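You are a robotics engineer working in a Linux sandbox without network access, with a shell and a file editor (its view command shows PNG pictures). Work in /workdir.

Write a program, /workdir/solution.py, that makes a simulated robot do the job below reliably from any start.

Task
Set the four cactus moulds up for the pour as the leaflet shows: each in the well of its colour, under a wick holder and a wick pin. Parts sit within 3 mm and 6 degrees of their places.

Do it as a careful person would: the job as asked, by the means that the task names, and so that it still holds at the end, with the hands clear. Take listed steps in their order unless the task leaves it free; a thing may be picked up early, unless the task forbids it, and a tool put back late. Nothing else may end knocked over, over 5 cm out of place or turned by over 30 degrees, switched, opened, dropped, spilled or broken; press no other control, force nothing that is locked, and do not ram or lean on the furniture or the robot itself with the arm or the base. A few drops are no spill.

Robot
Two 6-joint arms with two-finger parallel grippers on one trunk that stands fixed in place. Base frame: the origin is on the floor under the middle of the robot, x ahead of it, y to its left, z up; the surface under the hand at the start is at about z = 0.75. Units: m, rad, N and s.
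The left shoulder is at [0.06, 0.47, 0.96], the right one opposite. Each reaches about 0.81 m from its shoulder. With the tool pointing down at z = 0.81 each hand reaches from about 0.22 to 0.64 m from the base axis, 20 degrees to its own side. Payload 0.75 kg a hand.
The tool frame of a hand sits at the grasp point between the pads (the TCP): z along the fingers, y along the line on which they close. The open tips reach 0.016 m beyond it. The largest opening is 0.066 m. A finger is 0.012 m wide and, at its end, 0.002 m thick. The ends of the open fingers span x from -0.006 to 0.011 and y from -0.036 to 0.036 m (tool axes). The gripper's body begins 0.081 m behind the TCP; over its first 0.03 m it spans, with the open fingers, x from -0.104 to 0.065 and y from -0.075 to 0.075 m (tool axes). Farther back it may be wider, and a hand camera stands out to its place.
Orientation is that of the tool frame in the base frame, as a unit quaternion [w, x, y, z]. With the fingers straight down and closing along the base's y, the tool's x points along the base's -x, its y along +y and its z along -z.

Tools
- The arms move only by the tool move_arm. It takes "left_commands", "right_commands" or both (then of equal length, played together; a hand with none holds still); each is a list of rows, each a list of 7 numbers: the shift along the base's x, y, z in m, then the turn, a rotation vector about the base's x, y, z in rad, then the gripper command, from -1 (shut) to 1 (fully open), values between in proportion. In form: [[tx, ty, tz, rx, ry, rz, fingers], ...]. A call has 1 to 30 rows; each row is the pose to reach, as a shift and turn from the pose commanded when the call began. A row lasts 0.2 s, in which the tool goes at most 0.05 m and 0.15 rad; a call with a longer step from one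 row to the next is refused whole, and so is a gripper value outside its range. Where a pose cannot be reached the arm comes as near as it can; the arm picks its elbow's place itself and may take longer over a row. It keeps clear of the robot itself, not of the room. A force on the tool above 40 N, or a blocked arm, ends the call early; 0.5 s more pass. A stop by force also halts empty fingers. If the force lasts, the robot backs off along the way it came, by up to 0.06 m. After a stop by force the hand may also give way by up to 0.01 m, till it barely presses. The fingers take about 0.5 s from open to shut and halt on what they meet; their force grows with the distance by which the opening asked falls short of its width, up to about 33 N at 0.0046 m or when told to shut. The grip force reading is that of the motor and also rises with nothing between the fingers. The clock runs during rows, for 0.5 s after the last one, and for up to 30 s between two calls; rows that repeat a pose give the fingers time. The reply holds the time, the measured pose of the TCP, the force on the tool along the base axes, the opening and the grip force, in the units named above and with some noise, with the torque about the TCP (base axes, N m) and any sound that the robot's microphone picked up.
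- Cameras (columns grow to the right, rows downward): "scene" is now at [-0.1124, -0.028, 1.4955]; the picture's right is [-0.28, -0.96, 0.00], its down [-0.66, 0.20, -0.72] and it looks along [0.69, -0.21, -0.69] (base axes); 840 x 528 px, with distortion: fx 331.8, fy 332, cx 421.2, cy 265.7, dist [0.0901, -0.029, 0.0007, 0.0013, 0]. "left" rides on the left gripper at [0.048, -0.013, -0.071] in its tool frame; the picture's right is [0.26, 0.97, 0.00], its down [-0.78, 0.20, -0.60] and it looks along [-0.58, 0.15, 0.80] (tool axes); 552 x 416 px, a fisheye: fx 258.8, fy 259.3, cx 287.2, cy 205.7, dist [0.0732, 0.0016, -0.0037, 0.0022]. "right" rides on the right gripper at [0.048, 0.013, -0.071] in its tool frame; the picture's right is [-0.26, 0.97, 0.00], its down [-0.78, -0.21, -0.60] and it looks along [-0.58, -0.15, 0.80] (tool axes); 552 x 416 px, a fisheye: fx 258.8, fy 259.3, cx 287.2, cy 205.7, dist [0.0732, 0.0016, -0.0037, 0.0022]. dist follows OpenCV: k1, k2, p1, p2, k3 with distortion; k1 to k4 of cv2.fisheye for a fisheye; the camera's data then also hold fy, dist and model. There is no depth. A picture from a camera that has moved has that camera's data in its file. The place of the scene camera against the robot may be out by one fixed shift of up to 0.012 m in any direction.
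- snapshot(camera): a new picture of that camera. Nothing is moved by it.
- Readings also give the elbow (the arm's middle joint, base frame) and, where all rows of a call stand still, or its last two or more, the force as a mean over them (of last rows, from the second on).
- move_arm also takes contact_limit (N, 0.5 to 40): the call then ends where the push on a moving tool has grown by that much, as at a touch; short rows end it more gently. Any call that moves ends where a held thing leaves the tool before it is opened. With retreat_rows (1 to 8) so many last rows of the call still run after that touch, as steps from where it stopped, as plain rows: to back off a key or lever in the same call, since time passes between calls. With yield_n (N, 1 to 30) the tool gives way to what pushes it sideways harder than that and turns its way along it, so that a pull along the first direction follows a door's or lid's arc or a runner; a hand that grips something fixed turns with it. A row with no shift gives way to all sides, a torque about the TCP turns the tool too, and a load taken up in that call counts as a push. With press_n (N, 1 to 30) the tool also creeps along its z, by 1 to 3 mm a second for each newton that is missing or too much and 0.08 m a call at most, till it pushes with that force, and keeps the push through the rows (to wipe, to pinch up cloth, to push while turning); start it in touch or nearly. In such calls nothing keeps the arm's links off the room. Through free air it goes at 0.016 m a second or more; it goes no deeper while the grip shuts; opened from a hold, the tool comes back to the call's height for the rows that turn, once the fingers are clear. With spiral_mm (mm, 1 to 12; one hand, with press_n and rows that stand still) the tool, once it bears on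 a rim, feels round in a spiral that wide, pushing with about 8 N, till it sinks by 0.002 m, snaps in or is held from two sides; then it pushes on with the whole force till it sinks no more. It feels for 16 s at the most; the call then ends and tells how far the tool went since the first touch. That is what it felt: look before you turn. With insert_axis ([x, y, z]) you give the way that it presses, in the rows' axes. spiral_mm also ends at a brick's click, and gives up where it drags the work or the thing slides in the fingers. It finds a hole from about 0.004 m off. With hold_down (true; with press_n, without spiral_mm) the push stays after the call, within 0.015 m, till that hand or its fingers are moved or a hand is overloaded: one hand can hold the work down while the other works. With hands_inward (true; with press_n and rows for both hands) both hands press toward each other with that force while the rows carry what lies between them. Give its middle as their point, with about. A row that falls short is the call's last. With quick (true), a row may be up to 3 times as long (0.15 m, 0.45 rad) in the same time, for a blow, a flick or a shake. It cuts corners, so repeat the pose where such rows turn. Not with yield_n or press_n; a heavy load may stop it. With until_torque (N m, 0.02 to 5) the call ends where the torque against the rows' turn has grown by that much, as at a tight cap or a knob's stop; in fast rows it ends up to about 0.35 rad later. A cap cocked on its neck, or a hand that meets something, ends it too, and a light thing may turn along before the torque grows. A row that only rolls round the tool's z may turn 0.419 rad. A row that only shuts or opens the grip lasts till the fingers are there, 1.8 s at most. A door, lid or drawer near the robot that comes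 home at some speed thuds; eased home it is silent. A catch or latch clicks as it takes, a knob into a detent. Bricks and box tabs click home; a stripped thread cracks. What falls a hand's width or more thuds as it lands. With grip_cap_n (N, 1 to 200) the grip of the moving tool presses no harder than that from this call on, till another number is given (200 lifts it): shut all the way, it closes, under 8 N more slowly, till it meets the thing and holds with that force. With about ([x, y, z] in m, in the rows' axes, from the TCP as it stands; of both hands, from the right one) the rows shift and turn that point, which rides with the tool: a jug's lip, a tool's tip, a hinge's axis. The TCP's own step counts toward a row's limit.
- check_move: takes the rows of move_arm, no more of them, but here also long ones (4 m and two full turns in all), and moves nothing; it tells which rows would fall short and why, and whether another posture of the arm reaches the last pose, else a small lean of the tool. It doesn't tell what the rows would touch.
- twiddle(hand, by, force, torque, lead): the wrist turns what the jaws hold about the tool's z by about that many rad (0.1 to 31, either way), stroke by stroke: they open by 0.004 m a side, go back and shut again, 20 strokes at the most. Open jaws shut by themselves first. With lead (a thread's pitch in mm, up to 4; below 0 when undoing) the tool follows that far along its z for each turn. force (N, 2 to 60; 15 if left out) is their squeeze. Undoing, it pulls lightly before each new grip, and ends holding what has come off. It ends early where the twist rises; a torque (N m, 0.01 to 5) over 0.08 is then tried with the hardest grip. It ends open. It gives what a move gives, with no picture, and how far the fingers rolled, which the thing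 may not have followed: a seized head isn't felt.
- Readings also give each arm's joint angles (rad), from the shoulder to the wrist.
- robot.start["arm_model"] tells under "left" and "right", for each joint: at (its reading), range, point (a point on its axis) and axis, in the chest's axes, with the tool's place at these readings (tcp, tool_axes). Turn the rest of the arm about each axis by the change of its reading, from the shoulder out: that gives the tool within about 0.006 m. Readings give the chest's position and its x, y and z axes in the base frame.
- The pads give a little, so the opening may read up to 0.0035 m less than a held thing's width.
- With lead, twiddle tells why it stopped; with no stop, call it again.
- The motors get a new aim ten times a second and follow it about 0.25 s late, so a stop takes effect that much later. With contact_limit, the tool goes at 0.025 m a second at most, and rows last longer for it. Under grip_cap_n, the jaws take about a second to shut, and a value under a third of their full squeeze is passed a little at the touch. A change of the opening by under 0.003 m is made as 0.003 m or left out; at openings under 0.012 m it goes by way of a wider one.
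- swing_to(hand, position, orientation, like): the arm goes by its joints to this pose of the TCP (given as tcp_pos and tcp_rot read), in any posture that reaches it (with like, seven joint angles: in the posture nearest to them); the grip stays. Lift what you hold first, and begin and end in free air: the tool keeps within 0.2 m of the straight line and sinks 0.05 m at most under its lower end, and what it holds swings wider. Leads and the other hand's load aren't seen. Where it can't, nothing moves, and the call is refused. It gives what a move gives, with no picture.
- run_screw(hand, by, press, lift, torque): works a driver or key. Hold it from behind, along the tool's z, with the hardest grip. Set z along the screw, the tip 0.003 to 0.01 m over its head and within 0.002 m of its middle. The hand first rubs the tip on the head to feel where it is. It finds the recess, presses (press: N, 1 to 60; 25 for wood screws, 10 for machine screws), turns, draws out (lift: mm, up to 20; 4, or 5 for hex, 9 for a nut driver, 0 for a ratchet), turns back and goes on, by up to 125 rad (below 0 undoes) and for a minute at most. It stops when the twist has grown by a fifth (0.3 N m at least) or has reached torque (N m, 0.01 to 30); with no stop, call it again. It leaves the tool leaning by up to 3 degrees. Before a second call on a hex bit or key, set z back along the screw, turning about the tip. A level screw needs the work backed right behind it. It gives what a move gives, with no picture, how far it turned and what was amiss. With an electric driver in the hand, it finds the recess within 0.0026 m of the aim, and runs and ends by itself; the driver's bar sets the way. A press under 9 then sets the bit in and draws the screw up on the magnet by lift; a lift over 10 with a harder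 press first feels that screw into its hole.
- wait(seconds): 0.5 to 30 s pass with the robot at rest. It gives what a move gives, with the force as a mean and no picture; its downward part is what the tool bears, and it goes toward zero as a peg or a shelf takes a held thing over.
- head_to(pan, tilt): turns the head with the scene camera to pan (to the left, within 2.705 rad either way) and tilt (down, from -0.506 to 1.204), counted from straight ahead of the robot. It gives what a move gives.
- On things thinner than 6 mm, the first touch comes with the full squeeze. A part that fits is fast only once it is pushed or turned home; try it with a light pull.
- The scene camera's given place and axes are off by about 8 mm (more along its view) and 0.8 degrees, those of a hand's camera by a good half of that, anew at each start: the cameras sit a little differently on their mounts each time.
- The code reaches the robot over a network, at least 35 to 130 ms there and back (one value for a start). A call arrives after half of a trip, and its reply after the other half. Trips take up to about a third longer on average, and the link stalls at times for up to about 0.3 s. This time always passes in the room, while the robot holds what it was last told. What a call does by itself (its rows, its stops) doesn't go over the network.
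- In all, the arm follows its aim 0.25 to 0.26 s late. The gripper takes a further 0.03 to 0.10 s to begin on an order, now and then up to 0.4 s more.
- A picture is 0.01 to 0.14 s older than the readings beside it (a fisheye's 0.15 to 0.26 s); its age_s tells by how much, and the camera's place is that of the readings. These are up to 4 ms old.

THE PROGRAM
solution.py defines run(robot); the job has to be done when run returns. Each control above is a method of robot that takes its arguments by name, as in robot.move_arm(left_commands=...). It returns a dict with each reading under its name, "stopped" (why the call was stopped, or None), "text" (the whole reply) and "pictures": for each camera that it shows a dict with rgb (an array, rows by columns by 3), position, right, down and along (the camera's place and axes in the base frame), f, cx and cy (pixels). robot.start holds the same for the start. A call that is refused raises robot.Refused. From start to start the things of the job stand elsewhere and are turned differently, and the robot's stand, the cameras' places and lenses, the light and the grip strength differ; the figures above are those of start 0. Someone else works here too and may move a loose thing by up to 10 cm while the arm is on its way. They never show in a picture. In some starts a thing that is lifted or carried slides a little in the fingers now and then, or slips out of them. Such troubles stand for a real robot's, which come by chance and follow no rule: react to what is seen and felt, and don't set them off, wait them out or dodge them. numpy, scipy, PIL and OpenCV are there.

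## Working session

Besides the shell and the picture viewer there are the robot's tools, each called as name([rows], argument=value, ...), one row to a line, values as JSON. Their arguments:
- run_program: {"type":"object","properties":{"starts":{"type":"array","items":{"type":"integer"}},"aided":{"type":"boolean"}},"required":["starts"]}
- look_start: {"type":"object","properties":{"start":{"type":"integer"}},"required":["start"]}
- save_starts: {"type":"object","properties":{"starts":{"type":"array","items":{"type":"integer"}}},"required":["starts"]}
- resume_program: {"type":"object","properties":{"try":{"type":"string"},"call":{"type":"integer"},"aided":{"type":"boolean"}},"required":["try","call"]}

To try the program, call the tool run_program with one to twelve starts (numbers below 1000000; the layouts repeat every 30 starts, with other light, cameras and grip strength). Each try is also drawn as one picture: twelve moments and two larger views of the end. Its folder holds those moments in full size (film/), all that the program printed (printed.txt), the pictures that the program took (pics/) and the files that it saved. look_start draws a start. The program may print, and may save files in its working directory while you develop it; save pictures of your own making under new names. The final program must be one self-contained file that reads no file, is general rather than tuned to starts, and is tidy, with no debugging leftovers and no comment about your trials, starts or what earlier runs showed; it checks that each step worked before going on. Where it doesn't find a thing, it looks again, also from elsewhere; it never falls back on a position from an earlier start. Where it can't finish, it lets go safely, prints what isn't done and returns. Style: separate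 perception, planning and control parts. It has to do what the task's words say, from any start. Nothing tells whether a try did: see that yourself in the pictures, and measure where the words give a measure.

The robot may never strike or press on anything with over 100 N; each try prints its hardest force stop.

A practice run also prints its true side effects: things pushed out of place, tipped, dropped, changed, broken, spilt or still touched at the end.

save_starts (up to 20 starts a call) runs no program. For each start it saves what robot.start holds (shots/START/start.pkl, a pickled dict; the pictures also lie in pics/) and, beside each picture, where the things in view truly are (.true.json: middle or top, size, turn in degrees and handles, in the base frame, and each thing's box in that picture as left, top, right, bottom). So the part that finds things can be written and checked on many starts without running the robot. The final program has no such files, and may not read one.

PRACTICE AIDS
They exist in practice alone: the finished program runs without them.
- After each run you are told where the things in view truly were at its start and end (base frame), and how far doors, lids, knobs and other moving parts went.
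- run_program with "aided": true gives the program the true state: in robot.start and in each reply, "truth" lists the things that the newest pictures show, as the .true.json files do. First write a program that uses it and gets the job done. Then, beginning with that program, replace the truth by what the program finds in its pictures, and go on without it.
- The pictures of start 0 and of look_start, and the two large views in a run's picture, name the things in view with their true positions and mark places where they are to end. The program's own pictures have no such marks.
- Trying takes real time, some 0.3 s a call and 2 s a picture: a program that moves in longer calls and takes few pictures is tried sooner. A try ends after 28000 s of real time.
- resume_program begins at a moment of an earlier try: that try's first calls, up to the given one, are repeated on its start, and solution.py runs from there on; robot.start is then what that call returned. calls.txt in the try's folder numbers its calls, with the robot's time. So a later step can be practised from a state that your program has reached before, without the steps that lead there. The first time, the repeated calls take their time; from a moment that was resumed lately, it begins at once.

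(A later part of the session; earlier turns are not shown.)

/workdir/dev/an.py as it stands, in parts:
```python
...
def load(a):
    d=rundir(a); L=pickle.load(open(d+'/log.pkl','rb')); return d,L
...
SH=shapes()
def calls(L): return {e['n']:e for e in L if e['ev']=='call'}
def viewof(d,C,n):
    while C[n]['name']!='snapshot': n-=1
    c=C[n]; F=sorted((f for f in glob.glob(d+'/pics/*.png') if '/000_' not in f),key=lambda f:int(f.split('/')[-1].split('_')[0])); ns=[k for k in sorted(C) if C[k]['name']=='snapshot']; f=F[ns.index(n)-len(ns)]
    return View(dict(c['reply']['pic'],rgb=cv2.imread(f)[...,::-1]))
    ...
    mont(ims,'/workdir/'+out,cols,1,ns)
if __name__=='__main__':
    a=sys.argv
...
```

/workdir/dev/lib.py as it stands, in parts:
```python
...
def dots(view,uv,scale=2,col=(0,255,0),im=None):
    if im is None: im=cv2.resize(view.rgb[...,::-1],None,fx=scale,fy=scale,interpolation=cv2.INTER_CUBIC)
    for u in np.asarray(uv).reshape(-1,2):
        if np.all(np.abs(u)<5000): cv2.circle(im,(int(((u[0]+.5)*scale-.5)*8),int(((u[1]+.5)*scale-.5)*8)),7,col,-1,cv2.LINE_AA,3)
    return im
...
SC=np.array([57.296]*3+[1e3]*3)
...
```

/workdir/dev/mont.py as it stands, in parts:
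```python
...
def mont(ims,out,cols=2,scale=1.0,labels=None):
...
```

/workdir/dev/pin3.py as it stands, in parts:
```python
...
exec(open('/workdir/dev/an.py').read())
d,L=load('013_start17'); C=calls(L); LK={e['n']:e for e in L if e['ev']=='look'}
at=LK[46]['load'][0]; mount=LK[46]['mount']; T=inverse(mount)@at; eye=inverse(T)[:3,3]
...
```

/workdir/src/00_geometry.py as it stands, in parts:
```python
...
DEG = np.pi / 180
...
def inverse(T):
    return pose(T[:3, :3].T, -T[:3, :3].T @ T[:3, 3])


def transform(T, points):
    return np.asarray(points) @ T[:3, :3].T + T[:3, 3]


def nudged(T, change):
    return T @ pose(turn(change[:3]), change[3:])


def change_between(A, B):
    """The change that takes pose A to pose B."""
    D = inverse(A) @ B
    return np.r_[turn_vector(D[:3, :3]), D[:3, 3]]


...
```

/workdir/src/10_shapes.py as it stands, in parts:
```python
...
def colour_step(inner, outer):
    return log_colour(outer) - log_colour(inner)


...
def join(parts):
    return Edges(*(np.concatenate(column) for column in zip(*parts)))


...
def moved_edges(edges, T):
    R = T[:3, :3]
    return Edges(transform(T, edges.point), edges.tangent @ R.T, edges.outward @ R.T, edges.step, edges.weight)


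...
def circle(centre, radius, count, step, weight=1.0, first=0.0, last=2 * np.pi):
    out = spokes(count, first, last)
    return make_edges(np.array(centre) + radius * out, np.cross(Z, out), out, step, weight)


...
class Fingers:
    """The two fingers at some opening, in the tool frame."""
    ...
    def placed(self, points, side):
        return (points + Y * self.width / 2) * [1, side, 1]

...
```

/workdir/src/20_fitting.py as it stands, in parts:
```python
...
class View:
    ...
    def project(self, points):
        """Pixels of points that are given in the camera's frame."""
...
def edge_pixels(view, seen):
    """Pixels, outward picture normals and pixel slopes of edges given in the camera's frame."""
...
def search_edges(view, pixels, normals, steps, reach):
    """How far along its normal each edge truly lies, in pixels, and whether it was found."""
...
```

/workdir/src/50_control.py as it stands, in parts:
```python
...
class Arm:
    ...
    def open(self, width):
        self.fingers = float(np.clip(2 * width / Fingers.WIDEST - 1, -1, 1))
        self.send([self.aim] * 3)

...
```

View /workdir/start0/pics/000_scene.png

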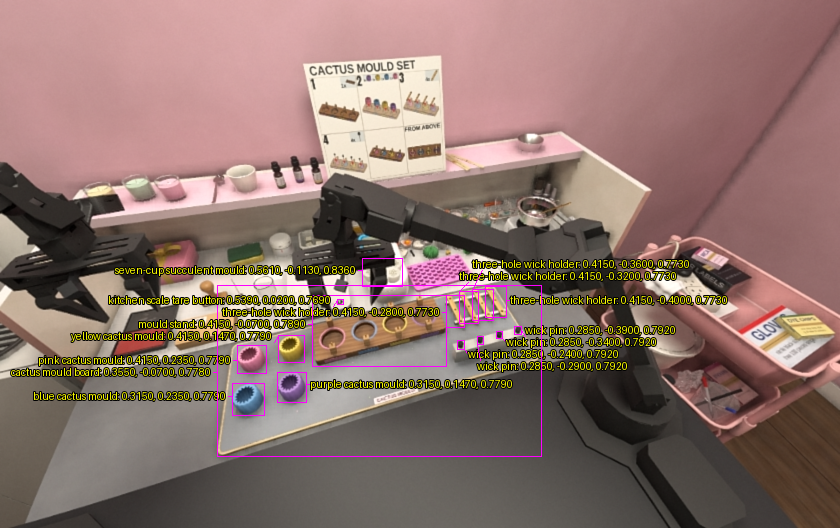

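```bash
cd /workdir; python3 dev/an.py show 015_start28 140 230
```

```text
141 look [-0.1 -0.4 -0.2] 0.0° board:100 stand:68 load:80 dload [0.0 -0.0 0.0 -0.0 -0.0 0.0] togoal [-0.4 -0.1 23.4] tilt 0.1 E[-0.3 -0.1 0.4] t1
142  mv r g F [0.4 0.0 -6.5] err [-0.0 -0.1 0.1] 0.3° w 46.1 F [-0.7 0.3 0.4]
143 look [-0.1 0.0 -0.2] 0.1° board:96 stand:79 load:77 dload [0.0 -0.0 0.0 -0.0 -0.0 0.0] togoal [-0.3 -0.1 16.9] tilt 0.1 E[-0.2 -0.1 0.9] t1
144  mv r g   [0.2 0.0 -11.4] err [-0.7 -0.3 -0.3] 0.3° w 46.1 F [-0.6 1.2 1.7]
145 look [0.1 0.1 -0.2] 0.1° board:96 stand:78 load:76 dload [0.0 -0.1 0.0 -0.0 0.0 -0.0] togoal [-0.8 -0.3 4.9] tilt 0.3 E[-0.7 -0.3 0.9] t1
146  mv r g   [0.6 0.2 -4.1] err [-0.1 -0.2 0.6] 0.3° w 46.1 F [-0.2 -1.1 3.5]
147 look [-0.3 0.0 -0.0] 0.0° board:92 stand:78 load:74 dload [0.0 -0.1 0.0 -0.0 -0.0 0.0] togoal [-0.6 -0.2 1.3] tilt 0.3 E[-0.5 -0.1 0.3] t1
149  mv r g F [0.0 0.0 30.0] err [0.9 0.6 0.3] 0.1° w 58.1 F [0.7 1.0 -1.4]
150 look [-0.0 -0.4 0.2] 0.1° board:100 stand:87 
===== ('Holder', 'purple')
--- pick H1 right [425.3 -448.2 771.3] lean 8
151  mv r   F [0.0 0.0 13.2] err [-0.7 -0.3 -0.5] 0.1° w 58.1 F [-0.3 0.8 -1.7]
152  mv r   F [-7.3 -93.0 0.5] err [1.0 0.3 0.4] 0.4° w 58.1 F [1.8 0.5 -0.9]
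153  mv r   F [-1.0 -0.3 -11.1] err [0.6 -0.6 -0.5] 0.1° w 58.1 F [1.1 0.3 2.5]
155 look [-0.3 -0.1 -0.8] 0.1° board:89 stand:96 
156  mv r   F [1.4 0.9 -25.2] err [0.2 -1.4 0.5] 0.5° w 28.3 F [-1.0 0.1 1.8]
157 look [-0.3 0.4 -0.2] 0.2° board:95 stand:90 
158  mv r g F [0.2 1.0 -17.3] err [-0.9 -0.4 -0.1] 0.1° w 28.3 F [-0.3 0.6 1.3]
159 look [-0.0 -0.1 0.1] 0.1° board:100 stand:80 
160 shut w 13.7 f 14.5
161 look [0.1 0.1 -0.0] 0.0° board:100 stand:85 load:58 dload [-0.6 -6.5 -1.4 -0.3 -0.3 1.4] E[-1.9 -0.2 1.1] t0
162  mv r g   [0.0 0.0 23.0] err [-0.7 0.9 -0.1] 0.3° w 13.7 F [1.4 0.7 -1.7]
163 look [0.0 0.0 -0.1] 0.1° board:89 stand:91 load:60 dload [-0.2 -0.2 -0.0 0.0 -0.1 0.0] E[-1.7 0.5 2.0] t0
--- place [0.1 -120.0 49.0]
164  mv r   F [0.0 0.0 39.7] err [-1.7 1.0 0.3] 0.4° w 13.7 F [0.5 1.1 -2.4]
165  mv r   F [4.7 88.3 5.6] err [1.4 -0.1 1.0] 0.2° w 13.7 F [-1.8 -1.0 0.5]
166 look [0.1 -0.2 0.1] 0.2° board:100 stand:94 load:64 dload [-0.1 -0.0 0.0 0.0 -0.0 -0.0] togoal [1.5 -0.2 34.1] tilt 0.2 E[-2.4 0.8 1.6] t7
167  mv r g F [-0.4 0.1 -14.1] err [-1.3 -0.3 -1.9] 0.5° w 13.7 F [0.5 0.2 0.2]
168  mv r g F [1.3 0.3 -4.1] err [-0.2 1.1 -1.0] 0.2° w 13.7 F [-0.6 -0.8 1.4]
169  mv r g   [0.2 -1.1 -9.0] err [1.5 1.4 5.0] 0.5° w 13.7 F [-2.9 -2.2 10.1]
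170 look [-0.3 0.3 -0.4] 0.1° board:100 stand:96 load:65 dload [-0.3 -4.9 0.1 -0.1 -0.1 4.1] togoal [0.0 1.7 12.6] tilt 4.4 E[-2.7 0.7 2.1] t0
171  mv r g   [0.0 0.0 24.0] err [-0.3 0.6 0.5] 0.3° w 13.7 F [0.5 0.0 -2.0]
172 look [0.2 -0.2 -0.0] 0.1° board:100 stand:95 load:50 dload [-0.1 0.1 0.0 0.0 -0.0 0.2] togoal [0.0 2.1 37.2] tilt 4.0 E[-2.7 0.0 1.7] t1
173  mv r g F [-1.8 -2.1 -17.1] err [0.9 -0.1 1.8] 0.5° w 13.7 F [0.8 0.1 2.3]
174  mv r g F [-0.9 0.1 -7.8] err [0.5 0.8 0.6] 0.2° w 13.7 F [-1.2 0.0 2.1]
175  mv r g   [-0.5 -0.8 -10.6] err [1.7 0.6 4.1] 0.5° w 13.7 F [-3.9 -2.5 9.6]
176 look [-0.4 0.5 -0.2] 0.1° board:98 stand:93 load:58 dload [-0.3 -3.5 0.0 -0.1 -0.0 3.3] togoal [-1.5 1.1 11.2] tilt 2.8 E[-2.2 0.1 1.7] t1
177  mv r g   [0.0 0.0 24.0] err [-0.1 0.3 -0.8] 0.3° w 13.7 F [0.1 0.3 -2.7]
178 look [0.0 -0.2 -0.1] 0.1° board:98 stand:95 load:60 dload [-0.2 -0.2 -0.1 -0.0 -0.1 0.2] togoal [-1.6 1.2 34.4] tilt 2.9 E[-2.4 0.1 1.9] t1
179  mv r g F [1.2 -0.2 -14.2] err [0.2 -0.4 0.7] 0.1° w 13.7 F [0.0 -0.2 1.1]
180  mv r g F [-0.2 0.4 -6.7] err [-0.2 0.3 1.4] 0.1° w 13.7 F [0.8 0.4 0.7]
181  mv r g   [0.2 -0.3 -11.4] err [-0.2 0.7 0.9] 0.3° w 12.0 F [-0.1 -0.3 2.0]
182 look [-0.1 0.5 0.0] 0.2° board:98 stand:94 load:66 dload [-0.0 -3.8 0.1 1.4 0.0 4.5] togoal [-1.0 2.1 9.9] tilt 3.5 E[-1.7 0.1 0.4] t12
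183  mv r g   [0.0 0.0 24.0] err [0.4 0.6 0.6] 0.3° w 12.0 F [1.0 -0.4 -2.3]
184 look [0.1 -0.3 0.1] 0.1° board:100 stand:91 load:63 dload [-0.1 0.1 0.1 0.1 0.0 -0.0] togoal [-0.3 2.4 34.6] tilt 2.9 E[-2.1 0.4 0.1] t13
185  mv r g F [0.2 -3.4 -14.4] err [0.3 0.3 1.4] 0.3° w 12.0 F [0.2 0.1 1.3]
186  mv r g F [-0.3 -0.3 -7.4] err [-0.3 0.7 -1.0] 0.3° w 11.3 F [-0.4 0.6 1.0]
187  mv r g   [0.3 -0.7 -9.0] err [-0.2 0.8 -0.8] 0.2° w 10.6 F [-0.2 -0.1 1.7]
188 look [-0.3 0.6 -0.2] 0.3° board:94 stand:93 Mpu:59 load:43 dload [-0.0 -0.0 0.0 0.0 0.0 0.0] togoal [-0.5 0.6 3.0] tilt 0.2 E[-1.4 0.6 -4.5] t2
189  mv r g   [0.0 0.0 24.0] err [-0.5 0.2 -1.3] 0.3° w 10.6 F [-0.3 0.0 -2.9]
190 look [0.0 -0.2 0.0] 0.0° board:100 stand:91 load:43 dload [-0.0 -0.0 0.0 0.0 0.0 0.0] togoal [-1.0 0.5 25.7] tilt 0.4 E[-0.9 0.5 -4.8] t2
191  mv r g F [2.5 -0.5 -5.7] err [0.4 1.9 -0.9] 0.5° w 10.6 F [-0.9 0.0 1.2]
192  mv r g F [-0.4 -1.9 -5.1] err [-0.1 0.5 -1.1] 0.1° w 10.6 F [-0.6 -0.2 2.1]
193  mv r g   [0.1 -0.5 -8.9] err [-0.0 -0.3 1.4] 0.2° w 10.6 F [-0.3 0.8 3.7]
194 look [-0.4 0.3 -0.2] 0.1° board:98 stand:89 Mpu:55 load:43 dload [-0.0 -0.0 0.0 0.0 0.0 0.0] togoal [1.1 0.1 5.2] tilt 0.1 E[-0.8 0.1 -5.3] t1
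195  mv r g   [0.0 0.0 24.0] err [0.1 -0.7 0.9] 0.0° w 10.6 F [0.1 -0.7 -1.8]
196 look [-0.0 -0.1 -0.1] 0.1° board:100 stand:88 load:40 dload [-0.0 -0.0 0.0 0.0 0.0 0.0] togoal [1.3 -0.7 30.0] tilt 0.2 E[-1.6 0.3 -5.5] t1
197  mv r g F [-2.7 0.7 -10.1] err [0.5 -0.2 0.2] 0.2° w 10.6 F [0.5 -0.3 1.3]
198  mv r g F [-0.5 0.2 -6.2] err [-0.6 0.7 1.6] 0.2° w 10.6 F [-0.2 -0.3 1.3]
199  mv r g   [0.6 -0.7 -11.6] err [-0.5 0.1 0.6] 0.2° w 10.6 F [0.0 1.0 2.1]
200 look [0.2 0.2 -0.2] 0.1° board:100 stand:90 load:46 dload [-0.1 2.7 -0.0 3.8 -0.0 8.4] togoal [-2.5 0.2 13.5] tilt 2.8 E[-1.5 0.2 4.0] t1
201  mv r g   [0.0 0.0 24.0] err [-0.7 -0.2 -0.1] 0.2° w 10.6 F [-0.5 0.2 -2.6]
202 look [0.1 -0.1 0.1] 0.1° board:100 stand:88 load:53 dload [-0.2 -0.1 -0.0 -0.2 -0.0 0.2] togoal [-3.3 -0.1 37.6] tilt 2.9 E[-2.3 -0.1 4.1] t1
203  mv r g F [3.2 1.6 -17.7] err [-0.6 0.4 1.4] 0.4° w 10.6 F [-1.8 -0.1 0.9]
204  mv r g F [0.6 -0.4 -7.4] err [1.0 0.1 1.5] 0.1° w 10.3 F [-2.7 -1.4 4.2]
205  mv r g   [-1.0 -0.1 -11.5] err [2.2 0.1 3.2] 0.7° w 8.9 F [-1.3 0.5 8.3]
206 look [-0.2 -0.1 -0.3] 0.1° board:97 stand:89 Mpu:52 load:51 dload [-0.2 1.7 0.0 2.0 0.0 7.2] togoal [0.2 1.5 14.1] tilt 2.5 E[-2.8 -0.5 3.6] t4
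207  mv r g   [0.0 0.0 24.0] err [-0.2 -1.0 0.9] 0.3° w 8.9 F [0.6 0.7 -2.2]
208 look [0.1 -0.2 -0.1] 0.1° board:100 stand:91 load:37 dload [0.0 -0.0 -0.0 0.0 0.0 0.0] togoal [0.5 0.1 38.9] tilt 2.3 E[-2.5 0.0 3.4] t3
209  mv r g F [-0.8 -1.6 -19.1] err [-1.2 -0.6 -1.8] 0.2° w 8.9 F [-2.7 -0.9 1.5]
210  mv r g F [1.2 0.6 -4.2] err [0.0 0.2 0.1] 0.2° w 8.9 F [-2.9 -0.8 2.8]
211  mv r g   [-0.0 -0.2 -10.1] err [2.1 1.9 7.7] 1.1° w 8.4 F [-8.4 -2.3 17.7]
212 look [-0.5 0.1 -0.2] 0.1° board:100 stand:96 load:44 dload [0.0 -0.0 -0.0 0.0 0.0 0.0] togoal [1.3 0.4 11.4] tilt 1.2 E[-0.7 0.4 1.9] t2
213  mv r g   [0.0 0.0 24.0] err [1.3 -0.2 0.1] 0.2° w 8.4 F [0.9 0.3 -2.6]
214 look [-0.2 -0.3 -0.1] 0.1° board:100 stand:89 load:41 dload [0.0 -0.0 -0.0 0.0 0.0 0.0] togoal [2.5 -0.0 35.5] tilt 1.3 E[-0.4 -0.1 1.0] t2
215  mv r g F [-0.6 -0.0 -15.5] err [2.6 0.9 4.3] 0.6° w 8.4 F [-1.6 -1.8 6.1]
216  mv r g F [-2.6 -0.9 -10.3] err [-0.7 -0.5 -0.9] 0.4° w 8.4 F [-0.1 0.7 2.8]
217  mv r g   [0.7 0.5 -9.1] err [1.1 0.5 6.6] 0.5° w 8.2 F [-10.7 -4.7 21.9]
218 look [-0.5 0.1 0.2] 0.1° board:96 stand:96 Mpu:35 load:41 dload [0.0 -0.0 -0.0 0.0 0.0 0.0] togoal [2.3 0.8 10.7] tilt 0.7 E[0.4 -0.2 0.2] t3
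219  mv r g   [0.0 0.0 24.0] err [-1.4 0.2 -2.6] 0.4° w 8.2 F [0.8 -0.1 -1.6]
220 look [0.2 -0.3 -0.3] 0.1° board:100 stand:91 load:37 dload [0.0 -0.0 -0.0 0.0 0.0 0.0] togoal [1.4 0.6 31.7] tilt 0.3 E[-0.5 -0.4 0.2] t3
221  mv r g F [-3.3 -0.6 -11.8] err [-0.4 -0.6 -1.0] 0.2° w 8.2 F [1.0 -0.3 1.8]
222  mv r g F [0.4 0.6 -5.0] err [0.9 0.2 0.7] 0.2° w 8.2 F [-0.1 -0.2 3.9]
223  mv r g   [-0.9 -0.2 -10.7] err [4.8 1.1 6.4] 1.1° w 7.9 F [-4.1 -3.5 17.4]
224 look [-0.6 0.1 0.0] 0.0° board:96 stand:95 Mpu:43 load:44 dload [0.0 -0.0 -0.0 0.0 0.0 0.0] togoal [1.8 1.0 10.3] tilt 1.3 E[-0.1 -0.0 -0.2] t3
225  mv r g   [0.0 0.0 24.0] err [-1.1 0.6 -2.0] 0.7° w 8.2 F [-0.4 0.8 -2.1]
226 look [0.1 -0.5 -0.2] 0.1° board:100 stand:91 load:51 dload [0.1 -1.5 -0.1 -1.4 -0.1 0.4] togoal [-0.1 1.2 32.2] tilt 1.1 E[-1.0 0.2 -0.3] t3
227  mv r g F [0.5 0.7 -12.1] err [-0.6 0.5 -1.5] 0.2° w 8.2 F [-0.1 -0.3 0.6]
228  mv r g F [0.6 -0.5 -4.5] err [-0.2 0.4 -0.3] 0.2° w 8.2 F [0.3 0.9 2.1]
229  mv r g   [0.2 -0.4 -9.7] err [1.7 -0.4 7.1] 0.6° w 7.9 F [-13.8 -7.1 24.6]
230 look [-0.8 -0.1 -0.2] 0.1° board:96 stand:96 load:51 dload [-0.2 3.3 -0.1 2.2 -0.1 3.6] togoal [0.1 1.6 14.7] tilt 4.0 E[-1.9 0.6 4.2] t3
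231  mv r g   [0.0 0.0 24.0] err [-0.8 -0.5 -2.2] 0.2° w 8.2 F [-0.2 0.3 -2.8]
```

```bash
cd /workdir; python3 dev/an.py pics 015_start28 2 1.7 159 161 163 166
```

```text
(no output)
```

View /workdir/v/a.png

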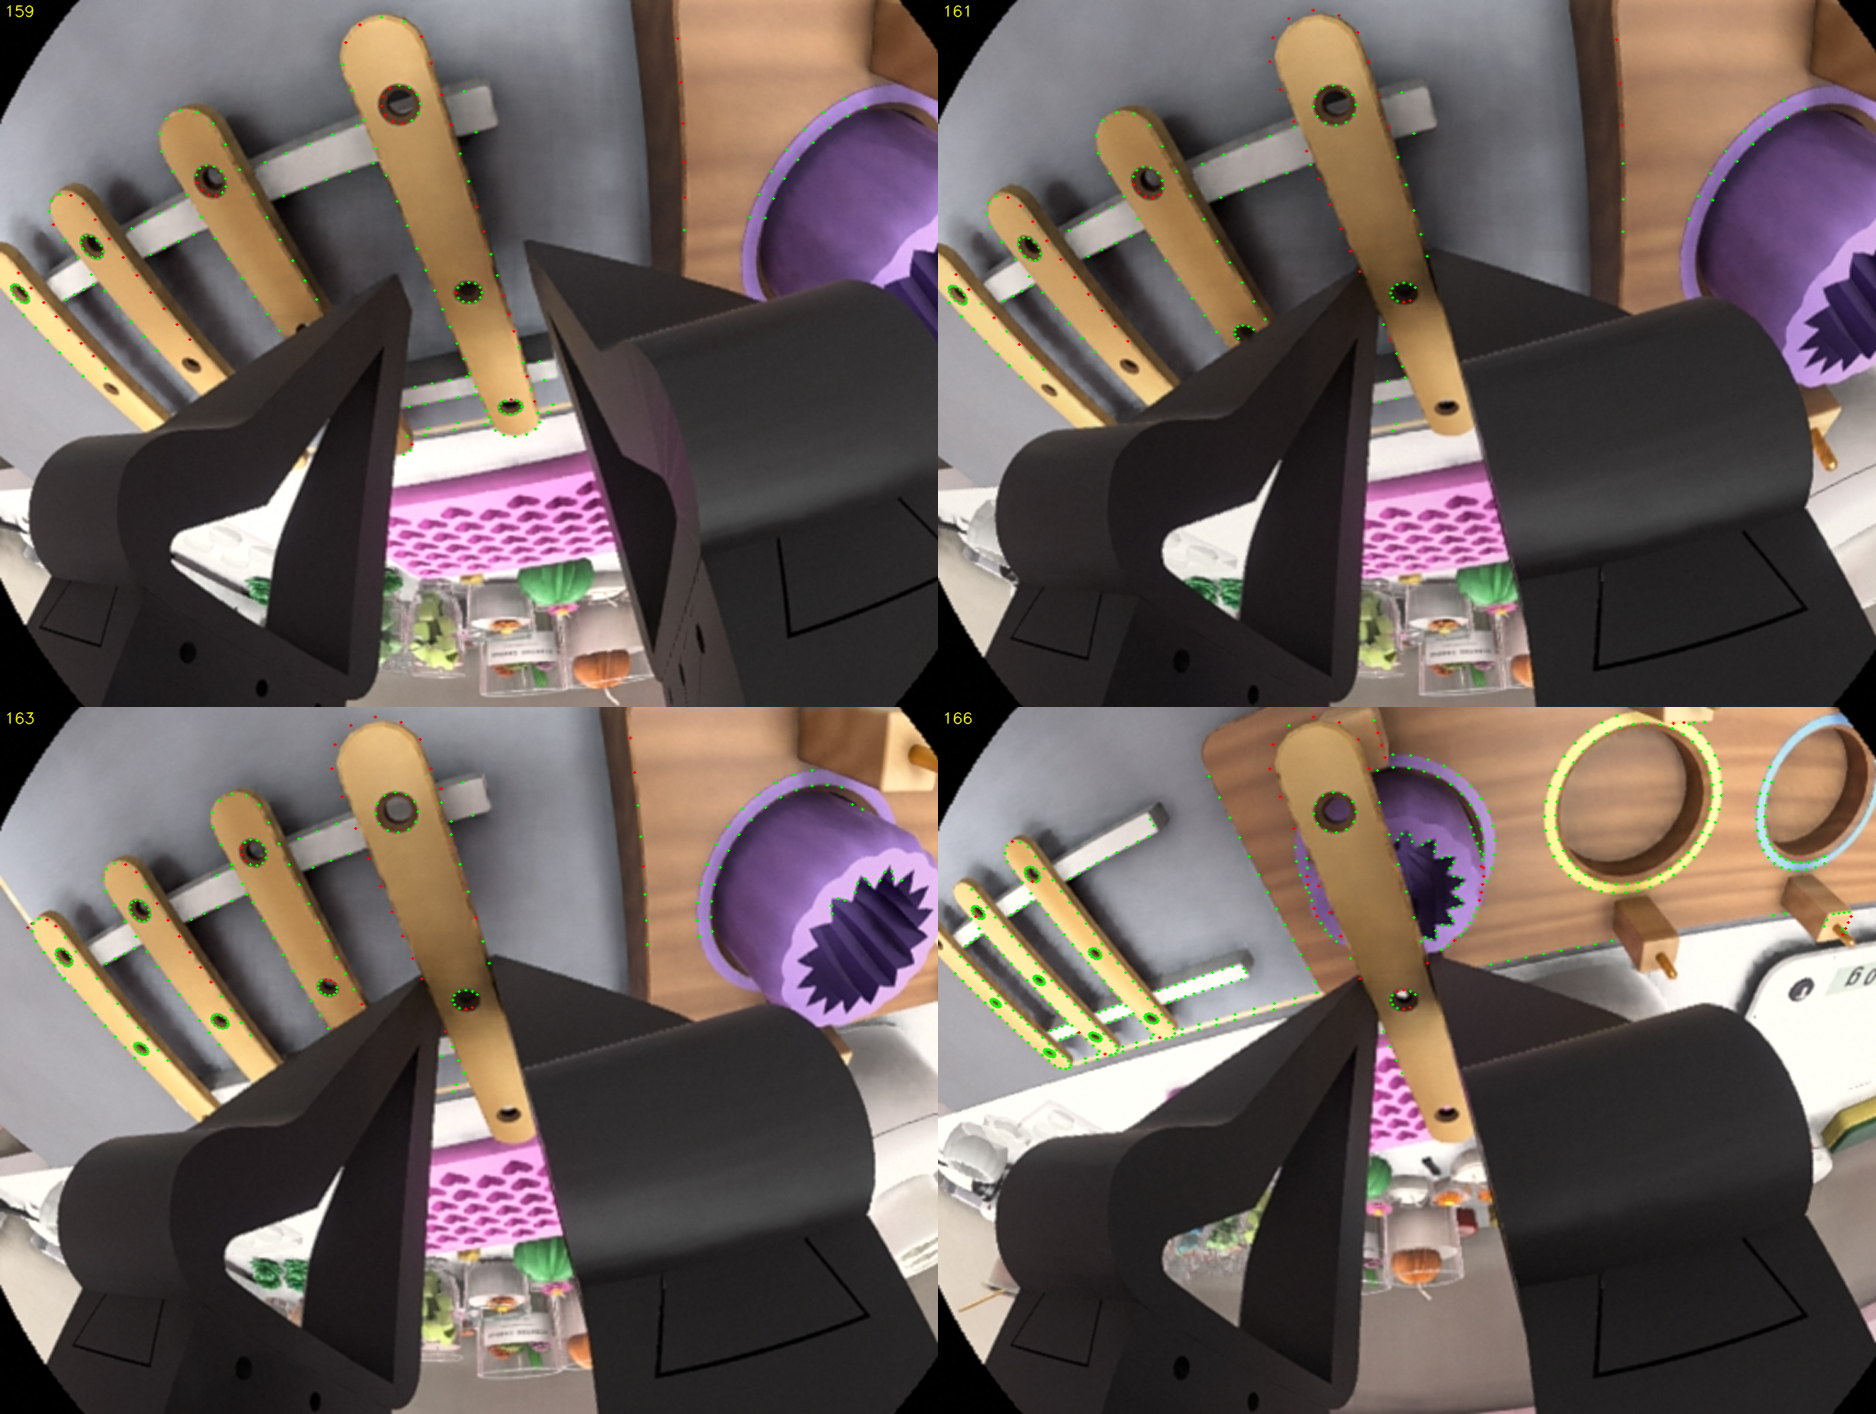

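```bash
cd /workdir; cat dev/zoom.py; python3 dev/zoom.py 015_start28 170 0 350 270 4 3 159 161 159r
```

```text
import sys; A=sys.argv[1:]; sys.argv=['x','none']
exec(open('/workdir/dev/an.py').read())
d,L=load(A[0]); C=calls(L); x0,y0,x1,y1,sc,cols=map(int,A[1:7]); ims=[]
for n in A[7:]:
    raw=n.endswith('r'); n=int(n.rstrip('r'))
    e=[e for e in L if e['ev']=='look' and e['n']==n]
    im=drawlook(d,C,e[0],sc) if e and not raw else dots(viewof(d,C,n),[],sc)
    ims.append(im[y0*sc:y1*sc,x0*sc:x1*sc].copy())
mont(ims,'/workdir/v/a.png',cols,1,A[7:])
```

View /workdir/v/a.png

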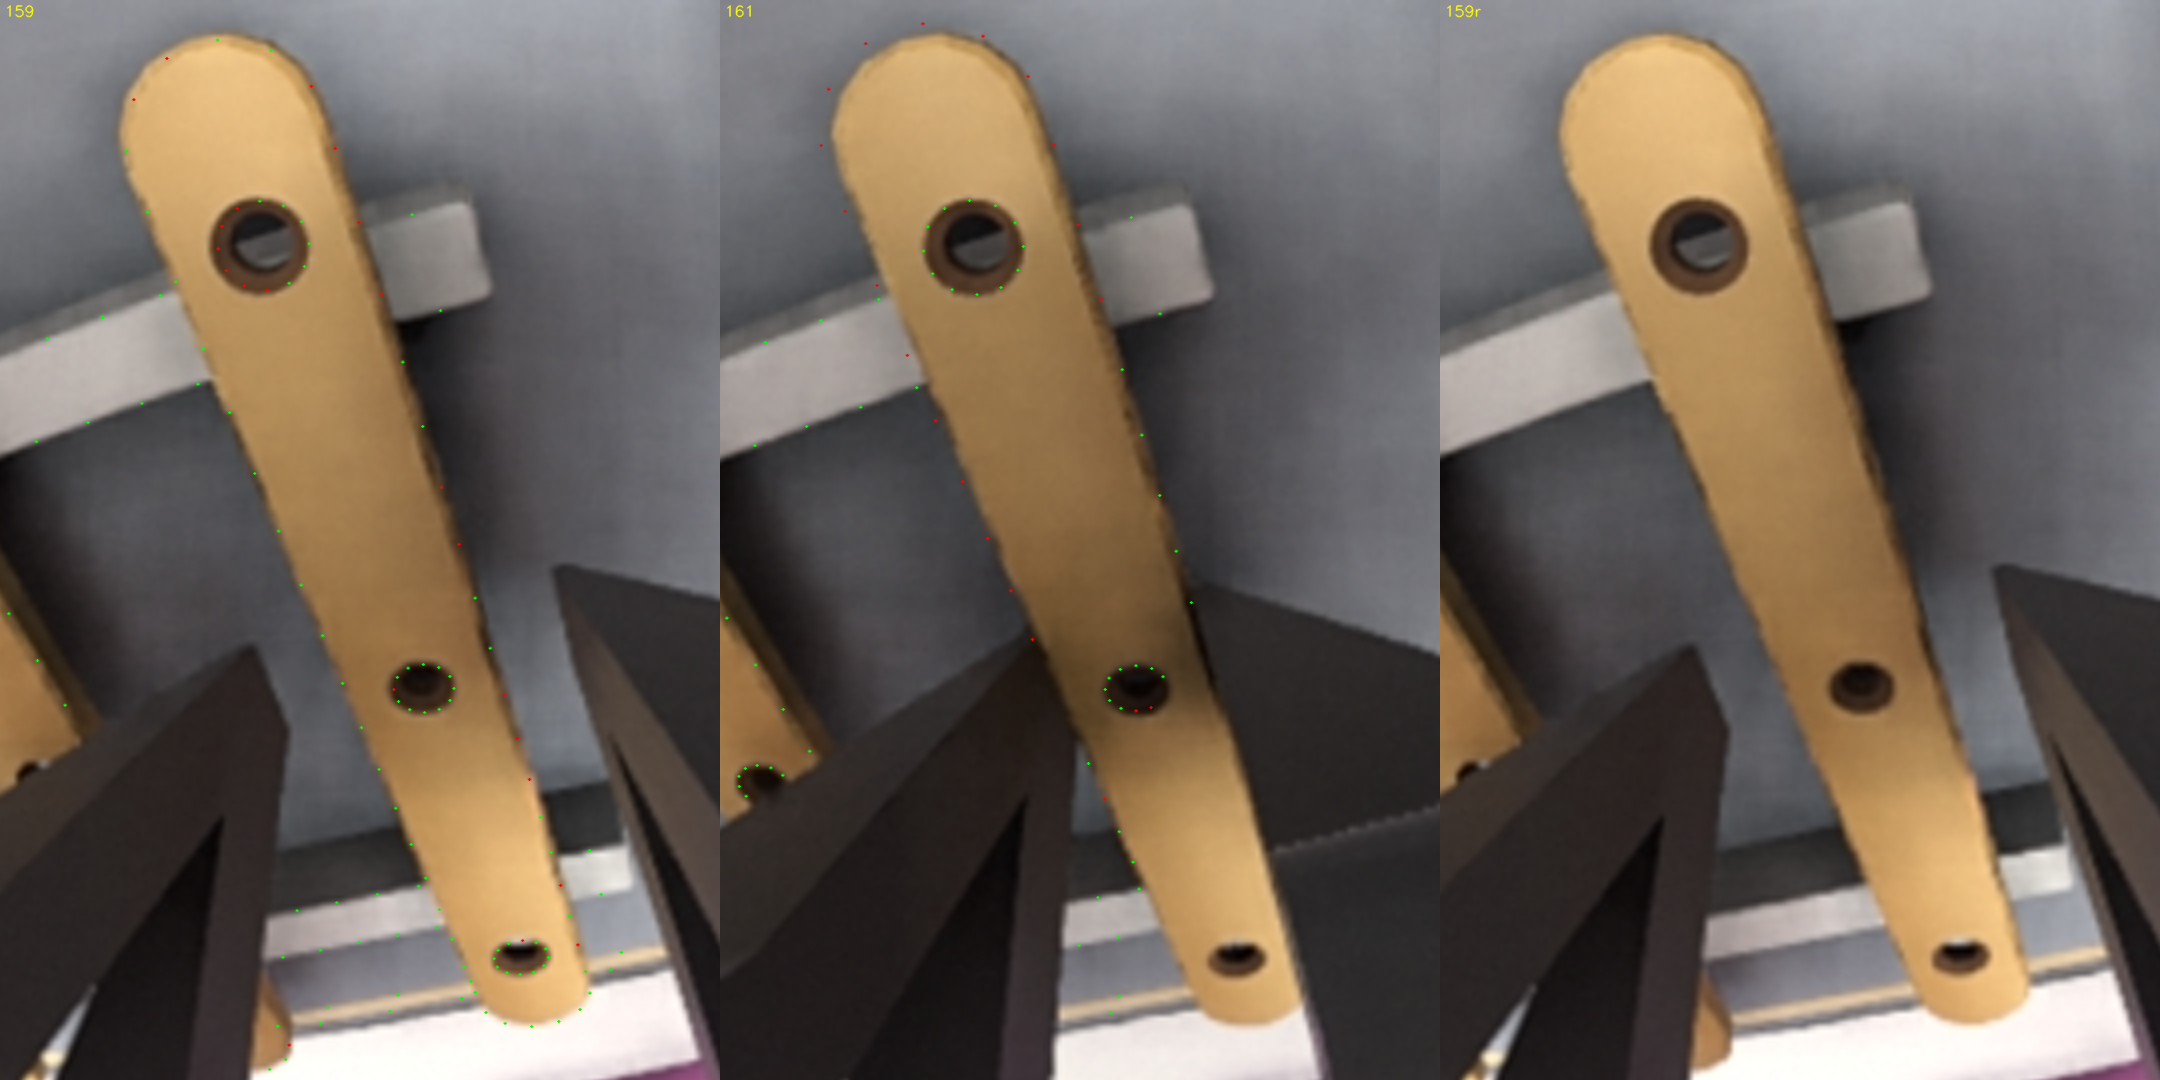

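```bash
cd /workdir; cat > dev/hold2.py <<'EOF'
import sys; sys.argv=['x','none']
exec(open('/workdir/dev/an.py').read())
from scipy.optimize import least_squares
def holes(r,n=32):
    return join([circle((x,0,0.005),rr,n,colour_step('hole','holder')) for x,rr in zip((-.041,0,.041),r)])
def fit_holes(v,T,r):
    for reach in (6,4,2.5,2,2):
        e=moved_edges(holes(r),T); px,nn,_=edge_pixels(v,e); o,f=search_edges(v,px,nn,e.step,reach); tg=px+o[:,None]*nn
        def res(p):
            q=v.project(transform(nudged(T,p[:6]),holes(r+p[6:]).point)); return np.r_[np.sum((q-tg)*nn,1)[f],p[0]*300]
        s=least_squares(res,np.zeros(9),loss='cauchy',f_scale=0.2*reach,x_scale=1e-3); T=nudged(T,s.x[:6]); r=r+s.x[6:]
    return T,r,np.median(np.abs(res(s.x)))
if __name__=='__main__':
  for run in ('015_start28','013_start17','014_start17','014_start27'):
    d,L=load(run); C=calls(L); part=None
    for e in L:
        if e['ev']=='pick': part=e['part']
        if e['ev']!='look' or e.get('camera') is None or part is None or not isinstance(SH[part],Holder): continue
        v=viewof(d,C,e['n']); cam=e['camera']
        if e['load']: 
            if run.startswith('015') and e['n']>166: continue
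            at=cam@inverse(e['mount'])@e['load'][0]
        else: at=e['bodies'][part][0]
        T=inverse(cam)@at
        if np.linalg.norm(T[:3,3])>0.16: continue
        T2,r,m=fit_holes(v,T,np.array([3.4,2.9,3.4])*1e-3); W=cam@T2
        print(run,e['n'],'held' if e['load'] else 'rest','r',r*1e3,'res %.2f'%m,'d',change_between(T,T2)*SC,'z %.1f'%(W[2,3]*1e3),'pitch %.1f'%(W[2,0]/DEG),'dist',np.linalg.norm(transform(T2,[[-.041,0,0],[.041,0,0]]),axis=1)*1e3)
EOF
python3 dev/hold2.py
```

```text
015_start28 155 rest r [3.44 2.79 3.2 ] res 0.03 d [-0.   -0.1   0.03 -0.01 -0.01 -0.02] z 771.3 pitch 0.2 dist [125.27 156.87]
015_start28 157 rest r [3.46 2.84 3.22] res 0.05 d [-0.    0.14  0.12 -0.19 -0.06  0.27] z 771.6 pitch -0.1 dist [ 99.93 137.11]
015_start28 159 rest r [3.5  2.92 3.25] res 0.05 d [-0.   -0.17  0.24  0.02 -0.2  -0.08] z 771.2 pitch 0.2 dist [ 83.7  126.19]
015_start28 161 held r [3.5  2.9  3.22] res 0.07 d [ 0.01 -6.88  1.48  2.23 -0.27 -1.41] z 771.1 pitch 0.4 dist [ 83.56 125.97]
015_start28 163 held r [3.44 2.91 2.09] res 0.10 d [ 0.02 -5.19  1.13  1.75 -0.18 -1.05] z 794.3 pitch -1.4 dist [ 81.66 126.19]
015_start28 166 held r [ 3.16  2.89 11.7 ] res 0.20 d [ 0.01  1.3  -0.26 -0.77  0.25  1.16] z 843.3 pitch -1.1 dist [ 74.18 125.71]
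013_start17 17 rest r [3.41 2.81 2.98] res 0.08 d [ 0.01  0.4   0.03 -0.26  0.04  0.36] z 771.4 pitch -0.4 dist [123.7  153.98]
013_start17 19 rest r [3.47 2.89 3.25] res 0.04 d [ 0.01 -0.14  0.11 -0.19 -0.07  0.15] z 771.2 pitch 0.2 dist [ 94.16 131.46]
013_start17 21 rest r [3.49 2.91 3.27] res 0.07 d [ 0.   -0.14  0.15 -0.18 -0.13  0.1 ] z 771.1 pitch 0.2 dist [ 78.51 120.97]
013_start17 23 held r [3.51 2.94 3.25] res 0.04 d [ 0.01 -0.51  0.21  0.44 -0.18 -0.67] z 771.1 pitch 0.3 dist [ 77.54 120.7 ]
013_start17 25 held r [3.5  2.96 3.26] res 0.08 d [-0.01 -0.46  0.24 -0.07 -0.07 -0.12] z 796.3 pitch 0.8 dist [ 78.08 120.5 ]
013_start17 28 held r [3.52 3.01 3.24] res 0.06 d [ 0.01 -0.71  0.34  0.   -0.15 -0.33] z 840.2 pitch 0.4 dist [ 78.42 120.59]
013_start17 30 held r [3.51 2.99 3.28] res 0.06 d [ 0.01 -0.59  0.33 -0.09 -0.11 -0.17] z 828.1 pitch 0.8 dist [ 78.23 120.57]
013_start17 32 held r [3.53 3.04 3.27] res 0.06 d [ 0.   -0.77  0.37 -0.06 -0.13 -0.31] z 820.9 pitch 0.8 dist [ 78.43 120.61]
013_start17 34 held r [3.52 2.94 3.31] res 0.06 d [ 0.01 -0.6   0.33 -0.01 -0.13 -0.13] z 809.1 pitch 0.8 dist [ 78.22 120.38]
013_start17 37 rest r [3.53 2.89 3.28] res 0.06 d [ 0.   -0.77  0.14  0.57 -0.18 -1.02] z 807.7 pitch 0.4 dist [109.37 143.31]
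```

```bash
cd /workdir; cat > /tmp/a.py <<'EOF'
import sys; sys.argv=['x','none']
exec(open('/workdir/dev/an.py').read())
ims=[]
for run,n in (('015_start28',161),('013_start17',30),('015_start28',159),('015_start28',143)):
    d,L=load(run); C=calls(L); e=[e for e in L if e['ev']=='look' and e['n']==n][0]
    v=viewof(d,C,n); im=dots(v,[],1.7); F=Fingers(e['width']); T=inverse(e['mount'])
    print(e['mount'][:3,3],e['width'])
    for side in(-1,1):
        for part,col in((F.WEDGE,(0,255,0)),(F.KNUCKLE,(0,0,255))):
            P=F.placed(part,side); pts=np.vstack([a+(b-a)*np.linspace(0,1,30)[:,None] for a in P for b in P])
            px=v.project(transform(T,pts)); m=np.zeros(im.shape[:2],np.uint8)
            H=ConvexHull(P)
            for s in H.simplices:
                tri=P[s]; loop=np.vstack([tri[i]+(tri[(i+1)%3]-tri[i])*np.linspace(0,1,30)[:,None] for i in range(3)])
                cv2.fillPoly(m,[np.int32(v.project(transform(T,loop))*1.7)],255)
            cv2.drawContours(im,cv2.findContours(m,cv2.RETR_EXTERNAL,cv2.CHAIN_APPROX_NONE)[0],-1,col,1)
    ims.append(im)
mont(ims,'/workdir/v/a.png',2,1,list('abcd'))
EOF
python3 /tmp/a.py
```

```text
[ 0.04  0.02 -0.07] 0.0137
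[ 0.04  0.01 -0.07] 0.0138
[ 0.04  0.02 -0.07] 0.0283
[ 0.04  0.02 -0.07] 0.0461
```

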